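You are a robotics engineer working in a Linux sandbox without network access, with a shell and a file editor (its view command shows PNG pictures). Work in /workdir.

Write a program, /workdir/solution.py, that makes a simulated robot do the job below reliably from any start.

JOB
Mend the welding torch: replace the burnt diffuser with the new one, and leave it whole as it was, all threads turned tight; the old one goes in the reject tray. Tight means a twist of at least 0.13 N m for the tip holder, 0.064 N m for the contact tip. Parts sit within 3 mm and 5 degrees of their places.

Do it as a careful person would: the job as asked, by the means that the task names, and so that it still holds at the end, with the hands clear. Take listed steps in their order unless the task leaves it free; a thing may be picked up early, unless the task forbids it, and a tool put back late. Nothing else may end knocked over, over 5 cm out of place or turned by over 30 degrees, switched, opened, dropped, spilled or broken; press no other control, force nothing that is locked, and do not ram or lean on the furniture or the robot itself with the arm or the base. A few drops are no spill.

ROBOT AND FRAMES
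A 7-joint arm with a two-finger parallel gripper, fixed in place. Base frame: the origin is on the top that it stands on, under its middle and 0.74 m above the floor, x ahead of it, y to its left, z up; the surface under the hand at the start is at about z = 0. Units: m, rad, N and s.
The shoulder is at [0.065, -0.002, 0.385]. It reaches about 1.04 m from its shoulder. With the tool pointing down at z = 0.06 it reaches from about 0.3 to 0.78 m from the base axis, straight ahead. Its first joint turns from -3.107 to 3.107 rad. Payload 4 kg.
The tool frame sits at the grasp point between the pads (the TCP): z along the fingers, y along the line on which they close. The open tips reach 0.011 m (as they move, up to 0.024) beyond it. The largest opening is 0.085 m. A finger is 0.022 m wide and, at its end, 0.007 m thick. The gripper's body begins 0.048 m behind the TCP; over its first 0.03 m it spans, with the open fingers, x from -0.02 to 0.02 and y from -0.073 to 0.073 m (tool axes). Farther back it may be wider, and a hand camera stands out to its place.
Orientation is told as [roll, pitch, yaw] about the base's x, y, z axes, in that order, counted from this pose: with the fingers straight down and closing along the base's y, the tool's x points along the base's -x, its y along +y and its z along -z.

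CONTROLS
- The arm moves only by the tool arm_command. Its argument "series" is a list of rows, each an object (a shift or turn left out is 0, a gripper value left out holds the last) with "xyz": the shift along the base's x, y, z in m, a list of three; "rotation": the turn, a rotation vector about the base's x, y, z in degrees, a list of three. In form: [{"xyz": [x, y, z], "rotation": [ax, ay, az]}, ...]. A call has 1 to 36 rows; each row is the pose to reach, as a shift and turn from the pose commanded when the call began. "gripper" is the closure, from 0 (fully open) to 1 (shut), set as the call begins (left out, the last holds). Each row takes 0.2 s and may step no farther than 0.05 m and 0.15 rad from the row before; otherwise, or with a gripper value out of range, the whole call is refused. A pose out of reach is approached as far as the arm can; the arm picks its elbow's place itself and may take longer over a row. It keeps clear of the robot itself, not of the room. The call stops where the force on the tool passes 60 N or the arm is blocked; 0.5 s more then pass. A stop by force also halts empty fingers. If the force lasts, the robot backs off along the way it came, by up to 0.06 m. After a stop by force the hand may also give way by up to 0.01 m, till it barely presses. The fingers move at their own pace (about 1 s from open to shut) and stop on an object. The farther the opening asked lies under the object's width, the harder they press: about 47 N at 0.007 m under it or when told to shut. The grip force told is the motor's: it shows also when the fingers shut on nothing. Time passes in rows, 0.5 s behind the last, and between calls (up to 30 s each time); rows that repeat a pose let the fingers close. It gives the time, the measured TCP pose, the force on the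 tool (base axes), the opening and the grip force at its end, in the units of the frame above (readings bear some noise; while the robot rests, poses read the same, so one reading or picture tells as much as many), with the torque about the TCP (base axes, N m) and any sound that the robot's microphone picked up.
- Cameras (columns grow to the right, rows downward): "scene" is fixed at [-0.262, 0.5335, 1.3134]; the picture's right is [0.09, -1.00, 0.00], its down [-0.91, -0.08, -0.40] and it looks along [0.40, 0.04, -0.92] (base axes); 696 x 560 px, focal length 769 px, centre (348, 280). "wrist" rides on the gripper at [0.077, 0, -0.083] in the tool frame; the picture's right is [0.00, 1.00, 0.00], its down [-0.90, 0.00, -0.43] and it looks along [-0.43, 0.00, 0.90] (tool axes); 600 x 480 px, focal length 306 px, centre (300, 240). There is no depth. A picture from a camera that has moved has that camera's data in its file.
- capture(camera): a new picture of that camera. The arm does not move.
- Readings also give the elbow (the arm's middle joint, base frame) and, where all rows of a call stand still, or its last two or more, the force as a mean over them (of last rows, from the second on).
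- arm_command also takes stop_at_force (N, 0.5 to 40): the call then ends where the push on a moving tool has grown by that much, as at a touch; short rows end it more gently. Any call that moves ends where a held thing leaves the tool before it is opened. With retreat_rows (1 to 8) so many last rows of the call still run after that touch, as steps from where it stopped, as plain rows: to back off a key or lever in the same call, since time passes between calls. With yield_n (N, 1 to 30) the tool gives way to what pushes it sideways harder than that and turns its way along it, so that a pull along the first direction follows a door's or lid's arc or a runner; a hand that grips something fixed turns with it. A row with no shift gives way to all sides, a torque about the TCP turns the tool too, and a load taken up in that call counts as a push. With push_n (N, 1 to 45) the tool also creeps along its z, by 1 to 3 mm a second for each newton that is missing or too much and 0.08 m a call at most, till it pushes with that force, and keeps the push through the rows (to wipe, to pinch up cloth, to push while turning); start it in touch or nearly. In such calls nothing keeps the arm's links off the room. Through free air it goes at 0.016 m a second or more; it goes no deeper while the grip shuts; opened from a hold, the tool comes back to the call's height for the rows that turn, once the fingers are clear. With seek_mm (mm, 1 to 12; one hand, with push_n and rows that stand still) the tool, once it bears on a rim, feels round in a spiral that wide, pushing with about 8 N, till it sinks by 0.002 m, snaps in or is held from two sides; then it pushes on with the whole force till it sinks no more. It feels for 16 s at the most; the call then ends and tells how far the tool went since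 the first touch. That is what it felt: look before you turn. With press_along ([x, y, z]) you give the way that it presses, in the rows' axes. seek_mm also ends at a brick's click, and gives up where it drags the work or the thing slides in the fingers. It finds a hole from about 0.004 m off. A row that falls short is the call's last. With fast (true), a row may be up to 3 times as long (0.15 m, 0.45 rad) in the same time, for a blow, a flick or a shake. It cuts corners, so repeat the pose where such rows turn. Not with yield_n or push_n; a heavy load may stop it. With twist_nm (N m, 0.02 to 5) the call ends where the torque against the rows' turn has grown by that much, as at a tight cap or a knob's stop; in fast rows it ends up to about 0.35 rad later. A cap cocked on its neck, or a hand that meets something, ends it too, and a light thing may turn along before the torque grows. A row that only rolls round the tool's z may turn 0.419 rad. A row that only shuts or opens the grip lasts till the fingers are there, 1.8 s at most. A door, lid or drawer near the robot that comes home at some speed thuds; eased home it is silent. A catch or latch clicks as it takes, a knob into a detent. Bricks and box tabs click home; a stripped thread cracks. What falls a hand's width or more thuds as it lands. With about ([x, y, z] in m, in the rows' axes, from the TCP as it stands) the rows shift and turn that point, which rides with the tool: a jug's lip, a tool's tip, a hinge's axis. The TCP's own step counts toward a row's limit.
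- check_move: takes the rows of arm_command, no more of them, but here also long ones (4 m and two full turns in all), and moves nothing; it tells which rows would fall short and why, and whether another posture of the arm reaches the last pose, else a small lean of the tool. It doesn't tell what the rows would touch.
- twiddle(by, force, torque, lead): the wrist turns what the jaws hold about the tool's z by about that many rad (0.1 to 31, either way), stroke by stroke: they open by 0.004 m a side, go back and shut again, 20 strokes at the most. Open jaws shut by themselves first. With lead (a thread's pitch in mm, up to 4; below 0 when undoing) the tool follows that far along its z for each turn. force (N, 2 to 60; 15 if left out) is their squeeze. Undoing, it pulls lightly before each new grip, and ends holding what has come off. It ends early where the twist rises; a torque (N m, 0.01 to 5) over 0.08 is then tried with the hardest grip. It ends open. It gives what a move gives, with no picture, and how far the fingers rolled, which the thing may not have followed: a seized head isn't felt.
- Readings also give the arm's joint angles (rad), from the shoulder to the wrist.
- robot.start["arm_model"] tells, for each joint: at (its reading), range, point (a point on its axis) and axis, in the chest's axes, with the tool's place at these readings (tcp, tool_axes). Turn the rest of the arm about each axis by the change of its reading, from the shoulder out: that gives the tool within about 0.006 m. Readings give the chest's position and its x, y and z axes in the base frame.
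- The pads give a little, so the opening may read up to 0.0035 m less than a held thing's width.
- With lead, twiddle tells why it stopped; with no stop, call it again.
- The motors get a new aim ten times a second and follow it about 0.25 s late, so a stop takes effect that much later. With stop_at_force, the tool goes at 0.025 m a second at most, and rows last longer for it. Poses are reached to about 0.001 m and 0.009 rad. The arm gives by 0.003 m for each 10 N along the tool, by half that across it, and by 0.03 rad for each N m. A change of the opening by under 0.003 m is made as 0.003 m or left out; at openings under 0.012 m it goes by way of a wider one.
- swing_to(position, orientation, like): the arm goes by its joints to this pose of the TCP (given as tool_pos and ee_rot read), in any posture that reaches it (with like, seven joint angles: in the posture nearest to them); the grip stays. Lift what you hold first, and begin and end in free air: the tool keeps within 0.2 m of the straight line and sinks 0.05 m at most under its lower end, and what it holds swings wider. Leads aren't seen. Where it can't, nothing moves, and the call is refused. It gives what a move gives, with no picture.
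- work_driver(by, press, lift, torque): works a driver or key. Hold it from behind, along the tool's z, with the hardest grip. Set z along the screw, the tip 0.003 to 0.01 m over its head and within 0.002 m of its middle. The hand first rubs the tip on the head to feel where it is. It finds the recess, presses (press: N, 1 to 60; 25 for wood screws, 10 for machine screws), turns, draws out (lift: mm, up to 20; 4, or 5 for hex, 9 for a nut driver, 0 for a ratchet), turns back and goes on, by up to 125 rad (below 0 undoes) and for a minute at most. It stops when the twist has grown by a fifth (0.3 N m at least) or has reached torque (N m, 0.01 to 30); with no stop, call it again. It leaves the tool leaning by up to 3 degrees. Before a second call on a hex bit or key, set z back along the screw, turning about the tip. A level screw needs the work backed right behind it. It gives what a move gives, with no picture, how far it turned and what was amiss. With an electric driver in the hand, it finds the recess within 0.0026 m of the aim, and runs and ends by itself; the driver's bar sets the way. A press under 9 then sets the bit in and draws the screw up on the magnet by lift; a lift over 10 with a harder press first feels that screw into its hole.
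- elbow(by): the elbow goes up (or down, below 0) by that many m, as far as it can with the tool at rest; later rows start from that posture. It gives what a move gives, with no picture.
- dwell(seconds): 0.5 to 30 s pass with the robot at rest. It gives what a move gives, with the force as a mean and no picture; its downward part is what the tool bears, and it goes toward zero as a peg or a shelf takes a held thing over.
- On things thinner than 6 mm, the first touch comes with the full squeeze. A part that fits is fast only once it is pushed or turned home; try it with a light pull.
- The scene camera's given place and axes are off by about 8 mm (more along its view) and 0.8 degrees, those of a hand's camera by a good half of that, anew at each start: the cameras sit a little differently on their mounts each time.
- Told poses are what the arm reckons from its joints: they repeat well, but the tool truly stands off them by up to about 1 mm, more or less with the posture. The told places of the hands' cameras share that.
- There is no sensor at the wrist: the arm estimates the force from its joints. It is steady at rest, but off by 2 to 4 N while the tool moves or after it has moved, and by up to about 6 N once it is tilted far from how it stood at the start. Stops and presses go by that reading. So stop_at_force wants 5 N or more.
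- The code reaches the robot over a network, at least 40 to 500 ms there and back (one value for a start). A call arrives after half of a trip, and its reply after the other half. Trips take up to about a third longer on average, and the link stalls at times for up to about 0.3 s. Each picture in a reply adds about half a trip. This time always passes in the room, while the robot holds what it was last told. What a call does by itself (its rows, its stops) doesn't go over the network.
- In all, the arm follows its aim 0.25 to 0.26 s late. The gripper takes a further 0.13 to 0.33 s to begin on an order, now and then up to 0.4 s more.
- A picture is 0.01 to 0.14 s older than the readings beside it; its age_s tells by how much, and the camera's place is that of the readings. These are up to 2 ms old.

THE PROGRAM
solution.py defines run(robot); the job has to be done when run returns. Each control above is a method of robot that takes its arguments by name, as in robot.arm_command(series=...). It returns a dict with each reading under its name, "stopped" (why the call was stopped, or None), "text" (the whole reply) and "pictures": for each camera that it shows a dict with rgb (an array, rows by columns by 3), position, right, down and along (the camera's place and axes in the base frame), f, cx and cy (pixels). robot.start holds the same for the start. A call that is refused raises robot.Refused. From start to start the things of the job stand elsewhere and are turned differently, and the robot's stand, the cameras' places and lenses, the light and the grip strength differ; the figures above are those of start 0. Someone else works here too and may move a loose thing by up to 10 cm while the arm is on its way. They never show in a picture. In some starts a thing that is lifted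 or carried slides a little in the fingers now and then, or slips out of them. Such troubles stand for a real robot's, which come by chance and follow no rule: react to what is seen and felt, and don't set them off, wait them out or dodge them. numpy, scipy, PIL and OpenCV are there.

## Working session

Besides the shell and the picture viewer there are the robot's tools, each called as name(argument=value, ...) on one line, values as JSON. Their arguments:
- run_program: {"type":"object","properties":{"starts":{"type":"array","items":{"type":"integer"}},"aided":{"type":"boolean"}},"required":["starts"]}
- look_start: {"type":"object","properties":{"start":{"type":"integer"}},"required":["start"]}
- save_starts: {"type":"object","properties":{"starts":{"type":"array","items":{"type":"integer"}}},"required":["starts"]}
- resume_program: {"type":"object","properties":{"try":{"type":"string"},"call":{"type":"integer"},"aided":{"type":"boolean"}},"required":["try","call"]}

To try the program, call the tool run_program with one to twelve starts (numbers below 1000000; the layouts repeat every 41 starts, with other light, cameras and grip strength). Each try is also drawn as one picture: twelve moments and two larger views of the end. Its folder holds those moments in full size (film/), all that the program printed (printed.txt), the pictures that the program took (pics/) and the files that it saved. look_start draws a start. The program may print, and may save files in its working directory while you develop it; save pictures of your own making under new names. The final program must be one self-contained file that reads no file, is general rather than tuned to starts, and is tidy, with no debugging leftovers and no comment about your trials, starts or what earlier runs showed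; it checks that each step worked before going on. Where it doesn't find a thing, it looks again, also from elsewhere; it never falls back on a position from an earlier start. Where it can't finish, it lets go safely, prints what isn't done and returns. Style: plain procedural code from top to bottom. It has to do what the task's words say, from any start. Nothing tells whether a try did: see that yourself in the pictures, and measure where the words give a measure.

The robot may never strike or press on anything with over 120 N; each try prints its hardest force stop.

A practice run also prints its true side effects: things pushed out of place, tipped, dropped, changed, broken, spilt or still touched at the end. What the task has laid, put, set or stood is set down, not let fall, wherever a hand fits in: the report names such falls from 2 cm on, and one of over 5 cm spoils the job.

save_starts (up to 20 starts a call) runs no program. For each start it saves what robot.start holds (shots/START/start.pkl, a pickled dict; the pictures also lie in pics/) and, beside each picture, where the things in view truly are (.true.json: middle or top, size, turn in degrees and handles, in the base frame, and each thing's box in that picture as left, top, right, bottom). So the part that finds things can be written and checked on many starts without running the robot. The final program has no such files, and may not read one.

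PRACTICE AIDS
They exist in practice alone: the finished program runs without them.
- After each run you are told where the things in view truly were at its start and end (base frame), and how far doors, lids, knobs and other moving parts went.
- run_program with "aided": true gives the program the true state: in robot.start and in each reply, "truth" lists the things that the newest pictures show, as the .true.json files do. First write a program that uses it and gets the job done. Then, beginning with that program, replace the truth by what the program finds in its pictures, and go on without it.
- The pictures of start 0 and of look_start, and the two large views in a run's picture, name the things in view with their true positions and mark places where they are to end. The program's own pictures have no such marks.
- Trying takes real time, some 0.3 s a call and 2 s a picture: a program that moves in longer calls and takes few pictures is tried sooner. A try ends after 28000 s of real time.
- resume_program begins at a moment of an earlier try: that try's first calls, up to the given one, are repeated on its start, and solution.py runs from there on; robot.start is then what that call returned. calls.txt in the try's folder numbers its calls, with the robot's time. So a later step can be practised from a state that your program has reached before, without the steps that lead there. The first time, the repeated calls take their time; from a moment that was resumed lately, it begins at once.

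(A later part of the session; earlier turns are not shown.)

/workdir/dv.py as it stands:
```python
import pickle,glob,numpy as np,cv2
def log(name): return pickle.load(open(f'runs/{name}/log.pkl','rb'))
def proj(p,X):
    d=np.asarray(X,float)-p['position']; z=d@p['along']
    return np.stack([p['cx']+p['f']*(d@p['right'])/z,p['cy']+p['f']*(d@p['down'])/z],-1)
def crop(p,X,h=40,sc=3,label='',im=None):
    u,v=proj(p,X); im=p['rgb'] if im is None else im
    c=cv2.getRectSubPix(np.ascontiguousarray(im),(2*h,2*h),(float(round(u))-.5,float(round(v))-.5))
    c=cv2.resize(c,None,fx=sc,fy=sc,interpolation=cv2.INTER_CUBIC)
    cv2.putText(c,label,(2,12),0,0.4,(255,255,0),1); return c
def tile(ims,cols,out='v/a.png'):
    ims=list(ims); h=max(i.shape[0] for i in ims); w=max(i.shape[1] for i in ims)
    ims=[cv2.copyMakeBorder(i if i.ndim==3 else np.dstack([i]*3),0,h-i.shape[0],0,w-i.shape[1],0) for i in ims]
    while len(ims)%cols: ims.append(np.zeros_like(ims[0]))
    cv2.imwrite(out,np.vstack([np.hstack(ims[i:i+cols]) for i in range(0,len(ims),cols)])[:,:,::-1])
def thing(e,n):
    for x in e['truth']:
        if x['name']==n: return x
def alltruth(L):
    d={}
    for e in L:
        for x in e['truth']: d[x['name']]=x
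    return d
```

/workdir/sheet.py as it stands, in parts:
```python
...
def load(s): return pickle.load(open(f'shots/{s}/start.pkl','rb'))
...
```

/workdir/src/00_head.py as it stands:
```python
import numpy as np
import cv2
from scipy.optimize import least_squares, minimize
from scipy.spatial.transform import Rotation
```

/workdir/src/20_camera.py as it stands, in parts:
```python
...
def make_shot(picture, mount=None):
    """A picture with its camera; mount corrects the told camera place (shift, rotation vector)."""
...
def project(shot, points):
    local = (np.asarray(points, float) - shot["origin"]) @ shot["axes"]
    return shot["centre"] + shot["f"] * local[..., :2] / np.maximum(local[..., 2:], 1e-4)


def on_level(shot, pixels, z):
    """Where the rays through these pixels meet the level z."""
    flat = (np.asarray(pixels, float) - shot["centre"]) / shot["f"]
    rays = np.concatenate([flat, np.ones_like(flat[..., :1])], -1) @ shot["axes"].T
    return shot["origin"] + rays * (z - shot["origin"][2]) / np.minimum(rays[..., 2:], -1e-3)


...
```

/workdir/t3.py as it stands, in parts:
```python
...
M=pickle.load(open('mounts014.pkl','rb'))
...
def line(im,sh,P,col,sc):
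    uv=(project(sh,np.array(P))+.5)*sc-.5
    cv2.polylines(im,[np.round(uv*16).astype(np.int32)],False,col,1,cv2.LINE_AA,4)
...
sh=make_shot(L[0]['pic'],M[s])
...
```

View /workdir/v/a.png

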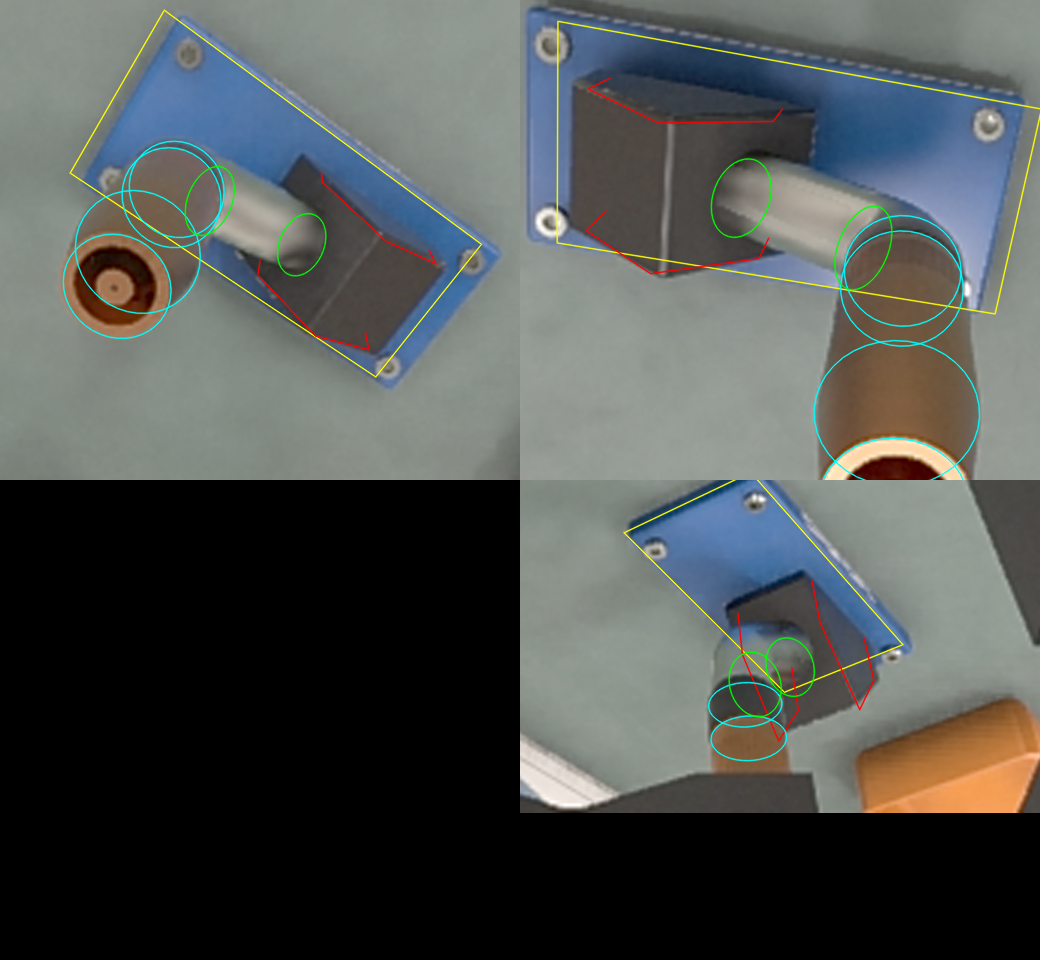

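```bash
cd /workdir; cat >> t3.py <<'E'
def tri(pairs):
    A=0;b=0
    for k,(u,v) in pairs:
        e=[L[5],L[7],L[9],L[10]][k]; sh=make_shot(e['pic'],M[s]); c=(project(sh,T+[.03,0,.07])*3).astype(int)
        uv=(np.array([u+max(0,c[0]-260),v+max(0,c[1]-240)])+.5)/3-.5
        d=on_level(sh,uv,0)-sh['origin']; d/=np.linalg.norm(d); P=np.eye(3)-np.outer(d,d); A=A+P; b=b+P@sh['origin']
    return np.round(np.linalg.solve(A,b)-T,4)
print('ridge',tri([(0,(380,235)),(1,(150,120))]),tri([(0,(315,335)),(1,(145,273))]))
print('front',tri([(0,(303,157)),(1,(295,112)),(3,(287,97))]),'rear',tri([(0,(443,268)),(1,(53,85))]))
print('plate',tri([(0,(180,17)),(1,(503,100))]),tri([(0,(500,248)),(1,(10,10))]))
ims=[]
for s,k in [(38,0),(38,5),(4,0),(4,5),(10,0),(27,-1)]:
    L=log(f'014_start{s}'); tr=alltruth(L); e=L[k]; sh=make_shot(e['pic'],M[s]); im=e['pic']['rgb'].copy()
    lf=tr['torch leaflet']; c=np.array(lf['centre'])*[1,1,0]; a=np.radians(lf['yaw']); R=Rotation.from_euler('z',a).as_matrix()
    line(im,sh,c+np.array([[-.21,-.0965,0],[.21,-.0965,0],[.21,.0965,.265],[-.21,.0965,.265],[-.21,-.0965,0]])@R.T,(255,0,0),1)
    line(im,sh,[[-.15,.16,.1],[.12,.16,.1],[.12,-.16,.1]],(255,255,0),1)
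    ims.append(im)
tile(ims,3)
E
python3 t3.py | tail -3
```

```text
ridge [ 0.0864  0.004  -0.0554] [ 0.0503 -0.0035  0.112 ]
front [ 0.0372  0.0056 -0.0043] rear [ 0.1295  0.004  -0.0855]
plate [-0.0604  0.0073 -0.2704] [ 0.218   0.0092 -0.2913]
```

View /workdir/v/a.png

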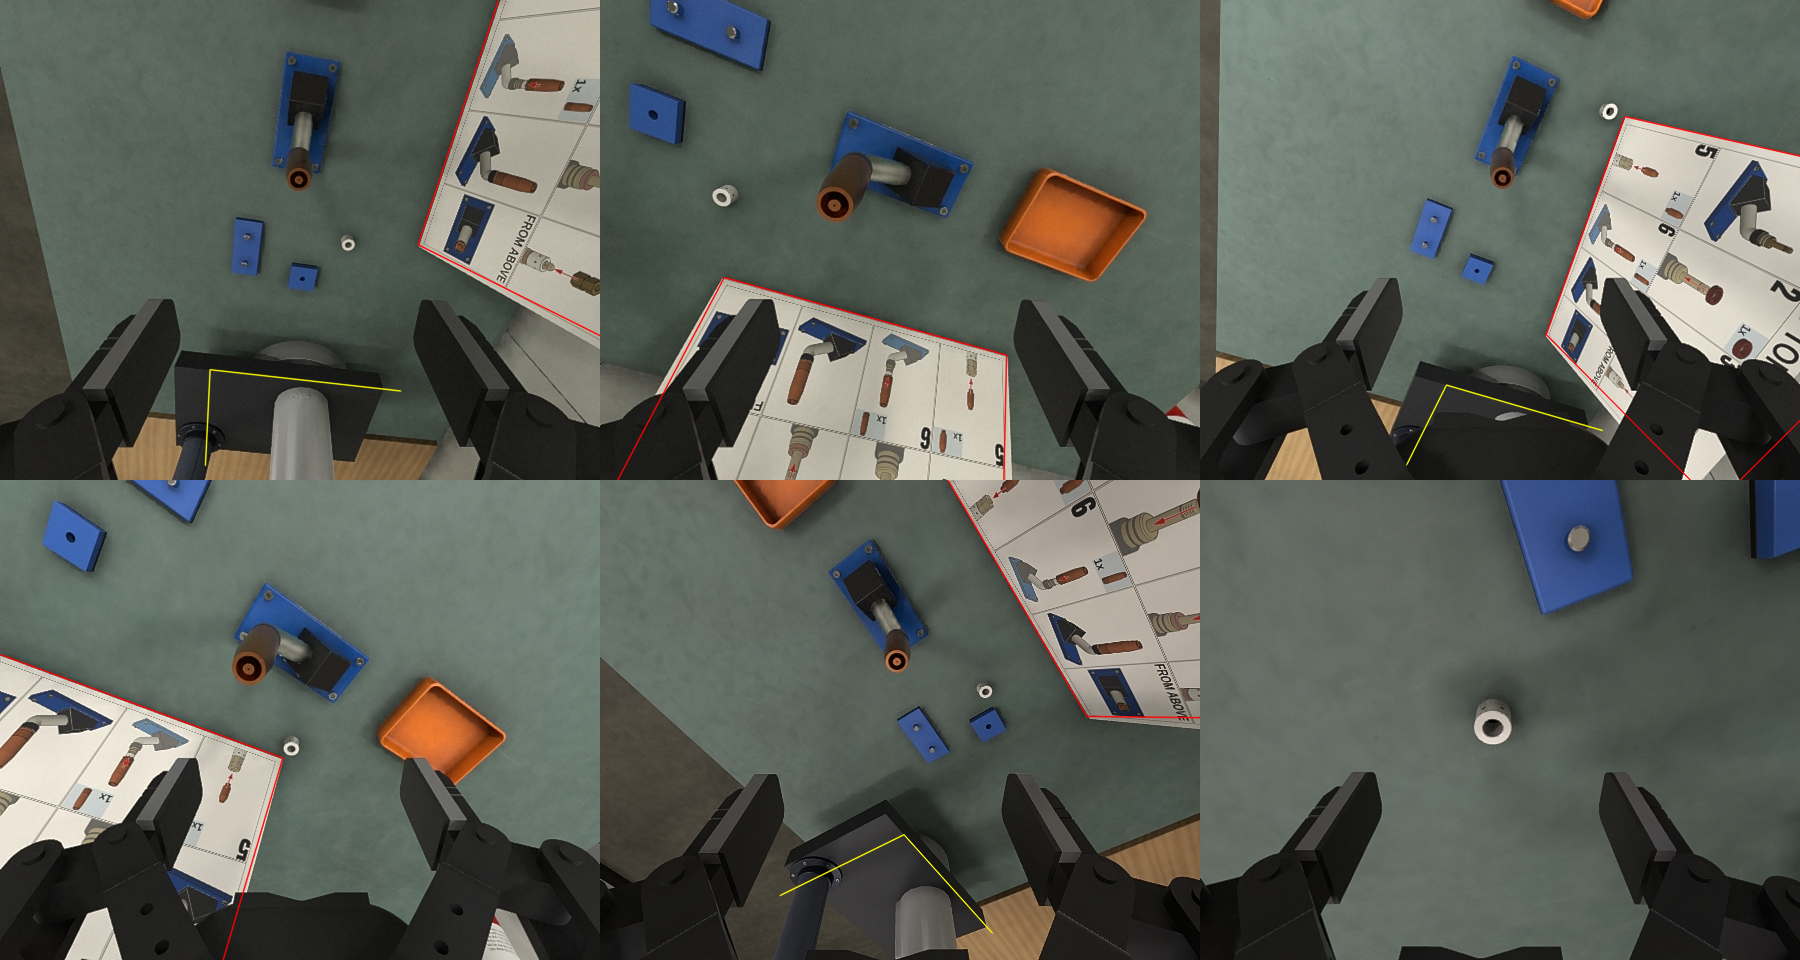

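```bash
cd /workdir; cat >> t3.py <<'E'
s=27; L=log(f'014_start{s}')
print('ridge',tri([(0,(380,235)),(1,(145,273))]),tri([(0,(315,335)),(1,(150,120))]))
print('front',tri([(0,(303,157)),(3,(287,97))]),'rear',tri([(0,(443,268)),(1,(52,222))]),tri([(0,(378,355)),(1,(53,85))]))
e=L[7]; sh=make_shot(e['pic'],M[s]); c=(project(sh,T+[.03,0,.07])*3).astype(int)
for u,v in [(295,112),(503,100),(10,10),(10,238),(75,68)]: print(np.round(on_level(sh,(np.array([u+c[0]-260,v+c[1]-240])+.5)/3-.5,0.01)-T,4))
sh=make_shot(log('014_start38')[0]['pic'],M[38]); print('stand',on_level(sh,[[175,365],[381,375],[178,452],[355,461]],0.1).round(3), on_level(sh,[[200,436]],0.1).round(3))
E
python3 t3.py | tail -12
cat > src/40_colours.py <<'E'
# ---------------------------------------------------------------- colours

def colours(shot):
    """Masks of the colours that matter, judged against the bench's own colour in this picture."""
    if "masks" not in shot:
        rgb = cv2.GaussianBlur(shot["rgb"], (0, 0), 0.7)
        r, g, b = np.moveaxis(rgb[::4, ::4], -1, 0)
        benchlike = (g > 1.02 * r) & (g < 1.45 * r) & (g > 0.98 * b) & (g < 1.35 * b) & (g > 45) & (g < 160)
        bench = np.median(rgb[::4, ::4][benchlike], 0) if benchlike.sum() > 200 else np.float32([85, 97, 87])
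        r, g, b = np.moveaxis((rgb + 4) / (bench + 4), -1, 0)
        light, warm, cold = (r + g + b) / 3, np.log(r / np.sqrt(g * b)), np.log(b / np.sqrt(r * g))
        masks = {
            "bench": (np.abs(warm) < 0.11) & (np.abs(cold) < 0.09) & (light > 0.5) & (light < 1.42),
            "blue": (cold > 0.3) & (warm < -0.1),
            "orange": (warm > 0.6) & (r > 0.95),
            "metal": (cold < -0.28) & (warm > 0.2),
            "white": (light > 1.33) & (np.abs(warm - 0.08) < 0.2) & (np.abs(cold) < 0.2),
            "black": (light < 0.62) & (np.abs(warm - 0.1) < 0.25) & (np.abs(cold) < 0.2),
        }
        shot["masks"] = {name: np.float32(mask) for name, mask in masks.items()}
        shot["light"] = light
    return shot["masks"]

E
cat > t4.py <<'E'
from dv import *
exec(''.join(open(f).read() for f in sorted(glob.glob('src/[0-4]*.py'))))
def vis(sh):
    m=colours(sh); o=np.full(sh['rgb'].shape,(120,0,120),np.uint8)
    for k,c in dict(black=(0,0,0),bench=(0,110,0),blue=(0,0,255),metal=(140,80,0),orange=(255,140,0),white=(255,255,255)).items(): o[m[k]>0]=c
    return o
if __name__=='__main__':
    ims=[]
    for s in (32,16,10): ims.append(vis(make_shot(pickle.load(open(f'shots/{s}/start.pkl','rb'))['pictures']['scene']))[:480,:600])
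    for s,k in [(12,10),(27,0),(0,7)]: ims.append(vis(make_shot(log(f'014_start{s}')[k]['pic'])))
    tile(ims,3)
E
python3 t4.py
```

```text
plate [-0.0604  0.0073 -0.2704] [ 0.218   0.0092 -0.2913]
ridge [0.0621 0.0202 0.0528] [ 0.0641 -0.0205  0.0523]
front [0.0314 0.0213 0.0143] rear [0.0947 0.0197 0.0262] [ 0.0945 -0.02    0.029 ]
[ 0.0304 -0.0205  0.01  ]
[-0.0292 -0.0345  0.01  ]
[ 0.1126 -0.0346  0.01  ]
[0.1132 0.033  0.01  ]
[ 0.0943 -0.0219  0.01  ]
stand [[ 0.121  0.215  0.1  ]
 [ 0.151 -0.117  0.1  ]
 [-0.114  0.213  0.1  ]
 [-0.09  -0.132  0.1  ]] [[-0.057  0.172  0.1  ]]
```

View /workdir/v/a.png

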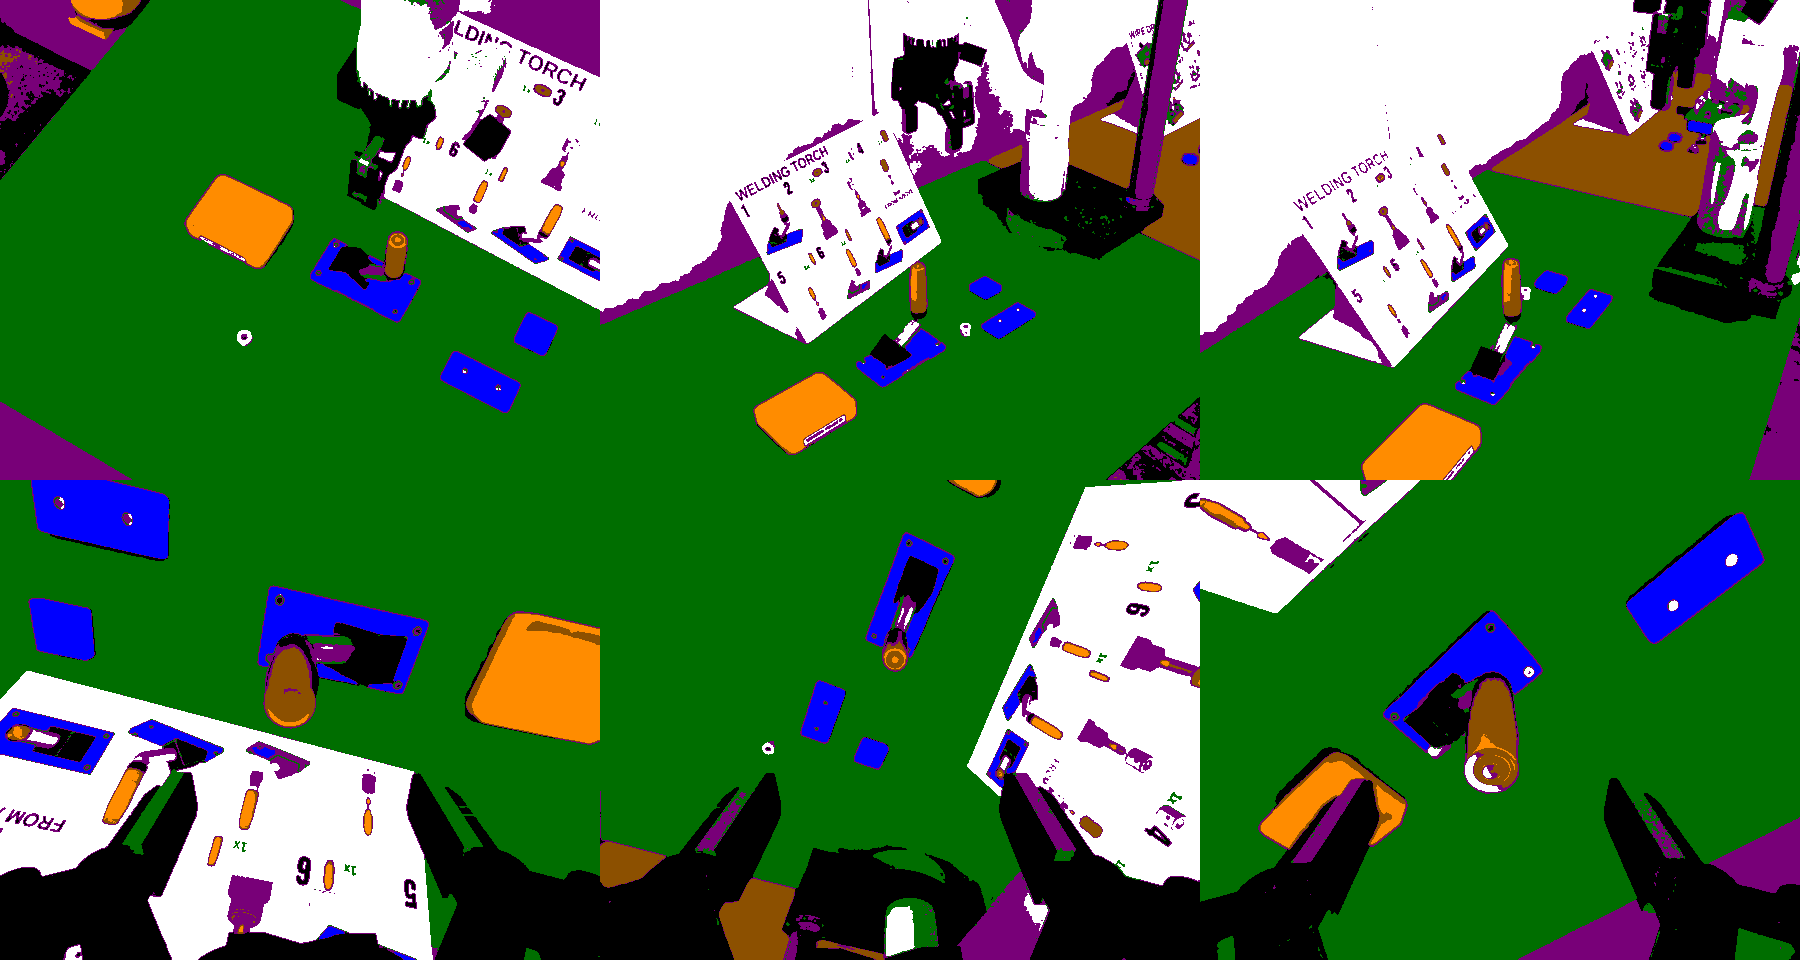

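```bash
cd /workdir && ls && cat src/*.py && cat devlib.py && cat dv.py
```

```text
devlib.py
dv.py
main.py
mont.py
mounts014.pkl
pics
runs
sheet.py
shots
solution.py
src
start0
survey.py
t1.py
t2.py
t3.py
t4.py
v
import numpy as np
import cv2
from scipy.optimize import least_squares, minimize
from scipy.spatial.transform import Rotation
# ---------------------------------------------------------------- camera geometry

def make_shot(picture, mount=None):
    """A picture with its camera; mount corrects the told camera place (shift, rotation vector)."""
    axes = np.array([picture["right"], picture["down"], picture["along"]], float).T
    left, _, right = np.linalg.svd(axes)
    axes, origin = left @ right, np.array(picture["position"], float)
    if mount is not None:
        origin = origin + axes @ mount[:3]
        axes = axes @ Rotation.from_rotvec(mount[3:]).as_matrix()
    return {"rgb": np.asarray(picture["rgb"], np.float32), "origin": origin, "axes": axes, "f": picture["f"],
            "centre": np.array([picture["cx"] - 0.5, picture["cy"] - 0.5]), "picture": picture}


def project(shot, points):
    local = (np.asarray(points, float) - shot["origin"]) @ shot["axes"]
    return shot["centre"] + shot["f"] * local[..., :2] / np.maximum(local[..., 2:], 1e-4)


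def on_level(shot, pixels, z):
    """Where the rays through these pixels meet the level z."""
    flat = (np.asarray(pixels, float) - shot["centre"]) / shot["f"]
    rays = np.concatenate([flat, np.ones_like(flat[..., :1])], -1) @ shot["axes"].T
    return shot["origin"] + rays * (z - shot["origin"][2]) / np.minimum(rays[..., 2:], -1e-3)


def sample(image, pixels, outside=0.0):
    """The image's values at these pixels, interpolated."""
    grid = np.clip(pixels, -1e4, 1e4).astype(np.float32)
    shape = grid.shape[:-1]
    grid = grid.reshape(-1, shape[-1], 2)
    values = cv2.remap(image, grid[..., 0], grid[..., 1], cv2.INTER_LINEAR, borderValue=(outside,) * 3)
    return values.reshape(shape + image.shape[2:])


def level_grid(centre, half, step):
    """Points of a level square about the centre, indexed [x, y]."""
    ticks = np.arange(-round(half / step), round(half / step) + 1) * step
    x, y = np.meshgrid(ticks, ticks, indexing="ij")
    return np.asarray(centre, float) + np.stack([x, y, 0 * x], -1)

# ---------------------------------------------------------------- round faces, measured finely

def spot_face(shot, guess, face, reach):
    """The likeliest centre, within reach of the guess and on its level, of a face with round edges."""
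    outer = max(radius for radius, _, _ in face["edges"])
    step = max(0.0003, 0.5 * np.linalg.norm(guess - shot["origin"]) / shot["f"])
    grid = level_grid(guess, reach + outer + 3 * step, step)
    tone = cv2.GaussianBlur(sample(shot["rgb"] @ np.float32(face["tone"]), project(shot, grid)), (0, 0), 1.0)
    slope = np.gradient(tone)
    size = np.hypot(*slope) + 1.5
    offsets = level_grid([0, 0, 0], outer + 2 * step, step)[..., :2]
    apart = np.linalg.norm(offsets, axis=-1) + 1e-9
    kernel = 0
    for radius, sign, weight in face["edges"]:
        band = np.exp(-0.5 * ((apart - radius) / (0.8 * step)) ** 2)
        kernel = kernel + sign * weight * band / band.sum()
    score = sum(cv2.filter2D(slope[i] / size, -1, np.float32(kernel * offsets[..., i] / apart)) for i in (0, 1))
    score[np.linalg.norm(grid - guess, axis=-1) > reach] = -1
    best = np.unravel_index(np.argmax(score), score.shape)
    return grid[best], float(score[best])


def fit_face(shot, centre, face):
    """Fits the face's round edges on the centre's level: centre, radii and the share of the edges found."""
    tone = shot["rgb"] @ np.float32(face["tone"])
    pixel = np.linalg.norm(centre - shot["origin"]) / shot["f"]
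    angles = np.linspace(0, 2 * np.pi, 72, endpoint=False)
    spokes = np.stack([np.cos(angles), np.sin(angles), 0 * angles], -1)
    radii = np.array([radius for radius, _, _ in face["edges"]])
    shares = np.repeat([weight for _, _, weight in face["edges"]], len(angles))
    design = np.hstack([np.tile(spokes[:, :2], (len(radii), 1)), np.repeat(np.eye(len(radii)), len(angles), 0)])
    for span in (3.5, 3.0, 2.5):
        across = np.linspace(-span, span, 29) * pixel
        offsets, strengths = [], []
        for radius, (_, sign, _) in zip(radii, face["edges"]):
            points = centre + spokes[:, None] * (radius + across)[None, :, None]
            slope = sign * np.gradient(cv2.blur(sample(tone, project(shot, points)), (5, 1)), across / pixel, axis=1)
            peak = slope.max(1, keepdims=True)
            crest = np.maximum(slope - 0.5 * peak, 0) + 1e-9
            offsets.append(crest @ across / crest.sum(1))
            strengths.append(np.clip(peak[:, 0] / 6.0, 0, 1))
        offsets, strengths = np.concatenate(offsets), np.concatenate(strengths)
        weights = strengths * shares + 1e-6
        for _ in range(6):
            change = np.linalg.lstsq(design * weights[:, None] ** 0.5, offsets * weights ** 0.5, rcond=None)[0]
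            misses = np.abs(design @ change - offsets) / pixel
            weights = strengths * shares / (1 + (misses / 0.3) ** 2) + 1e-6
        centre, radii = centre + [change[0], change[1], 0], radii + change[2:]
    return centre, radii, float(np.sum(shares * (misses < 0.6) * (strengths > 0.5)))  / len(angles)

# ---------------------------------------------------------------- colours

def colours(shot):
    """Masks of the colours that matter, judged against the bench's own colour in this picture."""
    if "masks" not in shot:
        rgb = cv2.GaussianBlur(shot["rgb"], (0, 0), 0.7)
        r, g, b = np.moveaxis(rgb[::4, ::4], -1, 0)
        benchlike = (g > 1.02 * r) & (g < 1.45 * r) & (g > 0.98 * b) & (g < 1.35 * b) & (g > 45) & (g < 160)
        bench = np.median(rgb[::4, ::4][benchlike], 0) if benchlike.sum() > 200 else np.float32([85, 97, 87])
        r, g, b = np.moveaxis((rgb + 4) / (bench + 4), -1, 0)
        light, warm, cold = (r + g + b) / 3, np.log(r / np.sqrt(g * b)), np.log(b / np.sqrt(r * g))
        masks = {
            "bench": (np.abs(warm) < 0.11) & (np.abs(cold) < 0.09) & (light > 0.5) & (light < 1.42),
            "blue": (cold > 0.3) & (warm < -0.1),
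            "orange": (warm > 0.6) & (r > 0.95),
            "metal": (cold < -0.28) & (warm > 0.2),
            "white": (light > 1.33) & (np.abs(warm - 0.08) < 0.2) & (np.abs(cold) < 0.2),
            "black": (light < 0.62) & (np.abs(warm - 0.1) < 0.25) & (np.abs(cold) < 0.2),
        }
        shot["masks"] = {name: np.float32(mask) for name, mask in masks.items()}
        shot["light"] = light
    return shot["masks"]

import numpy as np, cv2
from scipy.spatial.transform import Rotation as Rot
R0=np.diag([-1.,1,-1])
S={}
def note(r):
    S['r']=r
    if 'tool_pos' in r:
        S['p']=np.array(r['tool_pos'],float); S['R']=Rot.from_euler('xyz',r['ee_rot']).as_matrix()@R0
    return r
def init(robot):
    S['robot']=robot; note(robot.start)
def down(yaw,tilt=0):
    return Rot.from_euler('z',yaw).as_matrix()@Rot.from_euler('y',tilt).as_matrix()@R0
def move(p,R=None,step=0.04,astep=0.13,hold=1,**kw):
    p=np.array(p,float)
    while True:
        d=p-S['p']; rv=np.zeros(3) if R is None else Rot.from_matrix(R@S['R'].T).as_rotvec()
        n=max(1,int(np.ceil(max(np.linalg.norm(d)/step,np.linalg.norm(rv)/astep))))
        m=min(n,36-hold)
        rows=[{'xyz':list(map(float,d*(i+1)/n)),'rotation':list(map(float,np.degrees(rv)*(i+1)/n))} for i in range(m)]
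        rows+=[rows[-1]]*hold
        r=note(S['robot'].arm_command(series=rows,**kw))
        if m==n or r['stopped']: return r
def grip(w,n=1):
    return note(S['robot'].arm_command(series=[{'xyz':[0,0,0]}]*n,gripper=float(np.clip(1-w/0.085,0,1))))
def cap(c='wrist'):
    r=S['robot'].capture(camera=c); return r['pictures'][c]
def show(tag,r=None):
    r=r or S['r']; print('==',tag,'| stopped:',r['stopped']); print('   '+' ; '.join(l for l in r['text'].split('\n') if not l.startswith(('chest','elbow'))))
def show(tag,r=None):
    r=r or S['r']
    skip=('chest','elbow','joint','joints allow')
    print('==',tag,'| stopped:',r['stopped'],'|',' ; '.join(l for l in r['text'].split('\n') if not l.startswith(skip)).replace('tool_pos','p').replace('ft_torque','T').replace('grip_width','w').replace('grasp_force','gf'))
def truth(names=None):
    r=S['robot'].capture(camera='wrist')
    t=r['truth']; t=t['things'] if isinstance(t,dict) else t
    for x in t:
        if x['name'] not in ('scrap','torch leaflet','reject tray','peg block','tip block'): print('     ',x['name'],x.get('centre'),x['size'],'yaw',x['yaw'],'tilt',x.get('tilt'),x.get('foot_top_z'))
    return {x['name']:x for x in t}
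def rel(d,**kw): return move(S['p']+np.array(d),None,**kw)
def fine(p,R):
    move(p,R)
    for i in range(3):
        if np.linalg.norm(S['p']-p)<0.00025: break
        move(p,R,hold=0)
def truth(names=None):
    r=S['robot'].capture(camera='wrist')
    t=r['truth']; t=t['things'] if isinstance(t,dict) else t
    print('     '+' | '.join(f"{x['name'].replace('diffuser','d').replace('torch ','').replace('contact ','').replace('insulating ','')} {x.get('centre')} y{x['yaw']:.0f} t{x.get('tilt')}" for x in t if x['name'] not in ('scrap','torch leaflet','reject tray','peg block','tip block')))
    return {x['name']:x for x in t}
def show(tag,r=None):
    r=r or S['r']
    skip=('chest','elbow','joint','joints allow','force:' if 'mean force' in r else 'zzz')
    print('==',tag,'|',r['stopped'] or '','|',' ; '.join(l for l in r['text'].split('\n') if not l.startswith(skip)).replace('tool_pos','p').replace('ft_torque','T').replace('grip_width','w').replace('grasp_force','gf').replace('mean force','F').replace('ee_rot','r').replace(', ',','))
def truth(names=None):
    r=S['robot'].capture(camera='wrist')
    t=r['truth']; t=t['things'] if isinstance(t,dict) else t
    print('     '+' | '.join(f"{x['name']} {x.get('centre')} y{x['yaw']:.0f} t{x.get('tilt')}" for x in t if x['name'] in (names or S.get('names'))))
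    return {x['name']:x for x in t}
def show(tag,r=None):
    import re
    r=r or S['r']
    skip=('chest','elbow','joint','joints allow','stopped','force:' if 'mean force' in r else 'zzz')
    st=(r['stopped'] or '')[:90]
    print('==',tag,'|',st,'|',' ; '.join(l for l in r['text'].split('\n') if not l.startswith(skip)).replace('tool_pos','p').replace('ft_torque','T').replace('grip_width','w').replace('grasp_force','gf').replace('mean force','F').replace('ee_rot','r').replace(', ',','))
def yaws(r=None):
    r=r or S['r']
    return ' '.join(f"{x['name'][-6:]} {x['yaw']:.0f}" for x in r['truth'] if x['name'] in S['names'])
def tq(n=12):
    v=[]
    for i in range(n):
        r=note(S['robot'].dwell(seconds=0.5)); v.append(r['ft_torque'][2])
    return f"Tz {np.mean(v):.3f}+-{np.std(v)/np.sqrt(n):.3f} yaw {np.degrees(r['ee_rot'][2]):.1f} j7 {r['joint angles'][6]} | {yaws()}"
def turn(deg,**kw):
    n=int(np.ceil(abs(deg)/5))
    return note(S['robot'].arm_command(series=[{'xyz':[0,0,0],'rotation':[0,0,deg*(i+1)/n]} for i in range(n)],**kw))
def twist(deg,nm,per=0.7):
    n=min(36,int(np.ceil(abs(deg)/per)))
    y0=S['r']['ee_rot'][2]
    r=note(S['robot'].arm_command(series=[{'xyz':[0,0,0],'rotation':[0,0,deg*(i+1)/n]} for i in range(n)],twist_nm=nm))
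    print(f"twist {deg} nm {nm}: hand moved {np.degrees(r['ee_rot'][2]-y0):.1f} | {yaws()} | Tz {r['ft_torque'][2]} | {(r['stopped'] or '')[:70]} {r.get('heard','')}")
    return r
def wrap(a): return (a+np.pi)%(2*np.pi)-np.pi
def gopsi(p,psi,tilt=0):
    """move with yaw measured from the outward-camera heading, never through the wrist's stop"""
    p=np.array(p,float); az0=np.arctan2(S['p'][1],S['p'][0]); az1=np.arctan2(p[1],p[0])
    j7=S['r']['joint angles'][6]; y0=S['r']['ee_rot'][2]
    psi0=j7+wrap(y0-az0-np.pi-j7); dy=psi-psi0+az1-az0
    n=int(np.ceil(abs(dy)/2.5)); p0=S['p'].copy()
    for i in range(1,n): move(p0+(p-p0)*i/n,down(y0+dy*i/n),hold=0)
    return move(p,down(y0+dy,tilt))
LOG=[]
def snap(tag,cam='wrist'):
    import pickle
    r=S['robot'].capture(camera=cam)
    LOG.append(dict(tag=tag,pic=r['pictures'][cam],truth=r.get('truth'),r={k:v for k,v in S['r'].items() if k not in('pictures','truth')}))
    pickle.dump(LOG,open('log.pkl','wb'))
    return r
import pickle,glob,numpy as np,cv2
def log(name): return pickle.load(open(f'runs/{name}/log.pkl','rb'))
def proj(p,X):
    d=np.asarray(X,float)-p['position']; z=d@p['along']
    return np.stack([p['cx']+p['f']*(d@p['right'])/z,p['cy']+p['f']*(d@p['down'])/z],-1)
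def crop(p,X,h=40,sc=3,label='',im=None):
    u,v=proj(p,X); im=p['rgb'] if im is None else im
    c=cv2.getRectSubPix(np.ascontiguousarray(im),(2*h,2*h),(float(round(u))-.5,float(round(v))-.5))
    c=cv2.resize(c,None,fx=sc,fy=sc,interpolation=cv2.INTER_CUBIC)
    cv2.putText(c,label,(2,12),0,0.4,(255,255,0),1); return c
def tile(ims,cols,out='v/a.png'):
    ims=list(ims); h=max(i.shape[0] for i in ims); w=max(i.shape[1] for i in ims)
    ims=[cv2.copyMakeBorder(i if i.ndim==3 else np.dstack([i]*3),0,h-i.shape[0],0,w-i.shape[1],0) for i in ims]
    while len(ims)%cols: ims.append(np.zeros_like(ims[0]))
    cv2.imwrite(out,np.vstack([np.hstack(ims[i:i+cols]) for i in range(0,len(ims),cols)])[:,:,::-1])
def thing(e,n):
    for x in e['truth']:
        if x['name']==n: return x
def alltruth(L):
    d={}
    for e in L:
        for x in e['truth']: d[x['name']]=x
    return d
```

```bash
cd /workdir && cat t2.py && cat mont.py && cat main.py && cat shots/0/pics/*scene.true.json
```

```text
from dv import *
exec(open('src/00_head.py').read()+open('src/20_camera.py').read()+open('src/30_rings.py').read())
MOUTH={'tone':(1,0,0),'edges':[(0.008,1,1.0)]}
DIF={'tone':(.4,.3,.3),'edges':[(0.01,-1,.5),(0.0053,1,.5)]}
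MOUNTS={}
for s in [0, 12, 21, 62, 34, 39, 4, 32, 27, 10,25,38]:
    L=log(f'014_start{s}'); tr=alltruth(L); T=np.array(tr['torch nozzle']['centre'])*[1,1,0]+[0,0,0.176]
    obs=[];q=[]
    for e in L:
        if e['tag'] not in('cal','high'): continue
        sh=make_shot(e['pic']); c,sc=spot_face(sh,T,MOUTH,0.03); c2,rad,ok=fit_face(sh,c,MOUTH)
        obs.append((e['pic'],project(sh,c2),c2,rad[0])); q.append(f"{sc:.2f}/{ok:.2f}")
    def res(x):
        out=[project(make_shot(p,x[:6]),[x[6],x[7],0.176])-uv for p,uv,_,_ in obs]
        return np.concatenate(out+[x[:3]/0.005*0.3,x[3:6]/0.008*0.3])
    for p,_,_,_ in obs: p['rgb0']=p['rgb']
    f=least_squares(res,np.r_[np.zeros(6),T[:2]],x_scale=0.001)
    MOUNTS[s]=f.x[:6]
    rr=[fit_face(make_shot(p,f.x[:6]),np.r_[f.x[6:],0.176],MOUTH)[1][0]*1e3 for p,_,_,_ in obs]
    print(s,'mount',np.round(f.x[:3]*1e3,1),np.round(np.degrees(f.x[3:6]),2),'err',np.round((f.x[6:]-T[:2])*1e3,2),'rms px %.2f'%np.sqrt(np.mean(f.fun[:-6]**2)),'r',np.round(np.mean(rr),2),np.round(np.std(rr),2),min(q))
    D=np.array(tr['new diffuser']['centre'])+[0,0,0.009]; o=[]
    for e in L:
        if e['tag'] in('dif','low'):
            sh=make_shot(e['pic'],f.x[:6]); c,sc=spot_face(sh,D,DIF,0.03); c2,rad,ok=fit_face(sh,c,DIF)
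            o.append(f"{np.round((c2-D)[:2]*1e3,1)} {np.round(rad*1e3,1)} {sc:.2f}/{ok:.2f}")
    print('      ',' | '.join(o))
pickle.dump(MOUNTS,open('mounts014.pkl','wb'))
import sys,cv2,numpy as np
# mont.py out cols scale rot files...
out,cols,sc,rot=sys.argv[1],int(sys.argv[2]),float(sys.argv[3]),int(sys.argv[4])
ims=[]
for f in sys.argv[5:]:
    crop=None
    if ':' in f: f,c=f.split(':'); crop=list(map(int,c.split(',')))
    im=cv2.imread(f)
    if crop: im=im[crop[1]:crop[3],crop[0]:crop[2]]
    if rot: im=im[::-1,::-1]
    im=cv2.resize(im,None,fx=sc,fy=sc,interpolation=cv2.INTER_CUBIC if sc>1 else cv2.INTER_AREA)
    cv2.putText(im,f.split('/')[-1][:-4],(3,14),0,0.45,(0,255,255),1)
    ims.append(im)
h=max(i.shape[0] for i in ims); w=max(i.shape[1] for i in ims)
ims=[cv2.copyMakeBorder(i,0,h-i.shape[0],0,w-i.shape[1],0) for i in ims]
while len(ims)%cols: ims.append(np.zeros_like(ims[0]))
cv2.imwrite(out,np.vstack([np.hstack(ims[i:i+cols]) for i in range(0,len(ims),cols)]))
def run(robot):
    init(robot); LOG.clear()
    th={x['name']:x for x in robot.start['truth']}
    T=np.array(th['torch nozzle']['centre'])*[1,1,0]; D=np.array(th['new diffuser']['centre'])
    move(S['p']*[1,1,0]+[0,0,0.38])
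    gopsi(T+[0,0,0.38],0); snap('high'); snap('scene','scene')
    for z,psi,dx,dy in [(0.28,0,0.0,0.04),(0.205,0,0,0),(0.205,1.8,0,0),(0.27,1.8,0.04,0),(0.27,-1.8,-0.03,-0.03),(0.205,-1.8,0,0)]:
        gopsi(T+[dx,dy,z],psi); snap('cal'); print(S['r']['joint angles'],S['r']['elbow'])
    gopsi(T+[0,0,0.25],-1.8)
    near=np.linalg.norm(D[:2]-T[:2])<0.12
    for psi in (-1.6,0,1.6):
        gopsi(D*[1,1,0]+[0,0,0.25 if psi<-1 else 0.21],psi); snap('dif')
    if not near and np.linalg.norm(D[:2]-T[:2])>0.16:
        gopsi(D*[1,1,0]+[0,0,0.21],-1.3); gopsi(D*[1,1,0]+[0,0,0.08],-1.3); snap('low')
{"time_s": 0.0, "things": [{"name": "new diffuser", "centre": [0.245, 0.546, 0.019], "size": [0.02, 0.02, 0.018], "yaw": 117.0, "tilt": 0, "foot_top_z": [0.01, 0.028], "box": [356, 308, 368, 322]}, {"name": "contact tip", "centre": [0.28, 0.52, 0.161], "size": [0.012, 0.012, 0.033], "yaw": -90.0, "tilt": 0, "foot_top_z": [0.144, 0.177], "box": [379, 258, 386, 265]}, {"name": "torch nozzle", "centre": [0.28, 0.52, 0.133], "size": [0.028, 0.028, 0.086], "yaw": -90.0, "tilt": 0, "foot_top_z": [0.09, 0.176], "box": [372, 255, 390, 290]}, {"name": "scrap", "top": [0.27, 0.77, 0.004], "size": [0.124, 0.094], "yaw": -90.0}]}
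```

View /workdir/start0/pics/000_scene.png

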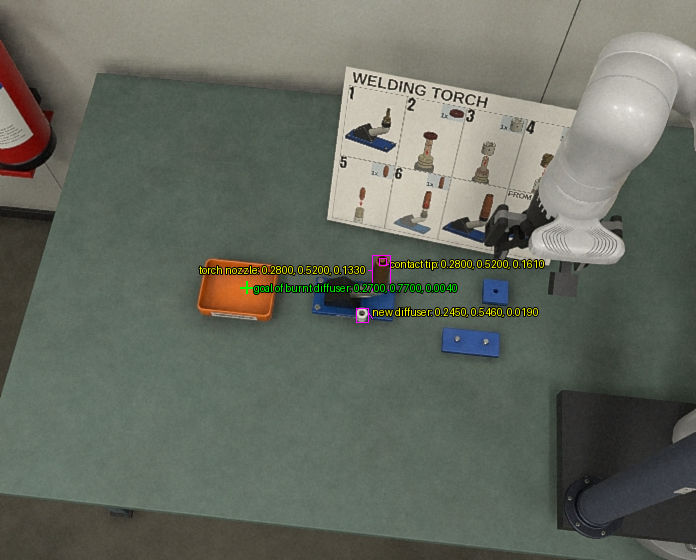

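```bash
cd /workdir && python mont.py v/a.png 4 0.7 0 $(for s in 1 2 3 4 5 6 7 8 9 10 11 12; do ls shots/$s/pics/*scene.png; done) && ls shots/0 shots/0/pics && cat survey.py && cat t4.py
```

```text
shots/0:
pics
start.pkl

shots/0/pics:
000_scene.json
000_scene.png
000_scene.true.json
000_wrist.json
000_wrist.png
000_wrist.true.json
import pickle,json,numpy as np,cv2
for s in range(60):
    d=pickle.load(open(f'shots/{s}/start.pkl','rb'))
    th={}
    for c in ('scene','wrist'):
        for t in json.load(open(f'shots/{s}/pics/000_{c}.true.json'))['things']:
            th[t['name']]=t
    print(s,'tool',d['tool_pos'],d['ee_rot'],'cam',d['pictures']['scene']['position'],d['pictures']['scene']['f'],d['pictures']['wrist']['f'])
    print('    ',' | '.join(f"{n[:9]} {t.get('centre',t.get('top'))} y{t['yaw']:.0f}" for n,t in th.items() if n not in('contact tip','scrap')))
    if s==1:
        for t in th.values(): print(t)
from dv import *
exec(''.join(open(f).read() for f in sorted(glob.glob('src/[0-4]*.py'))))
def vis(sh):
    m=colours(sh); o=np.full(sh['rgb'].shape,(120,0,120),np.uint8)
    for k,c in dict(black=(0,0,0),bench=(0,110,0),blue=(0,0,255),metal=(140,80,0),orange=(255,140,0),white=(255,255,255)).items(): o[m[k]>0]=c
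    return o
if __name__=='__main__':
    ims=[]
    for s in (32,16,10): ims.append(vis(make_shot(pickle.load(open(f'shots/{s}/start.pkl','rb'))['pictures']['scene']))[:480,:600])
    for s,k in [(12,10),(27,0),(0,7)]: ims.append(vis(make_shot(log(f'014_start{s}')[k]['pic'])))
    tile(ims,3)
```

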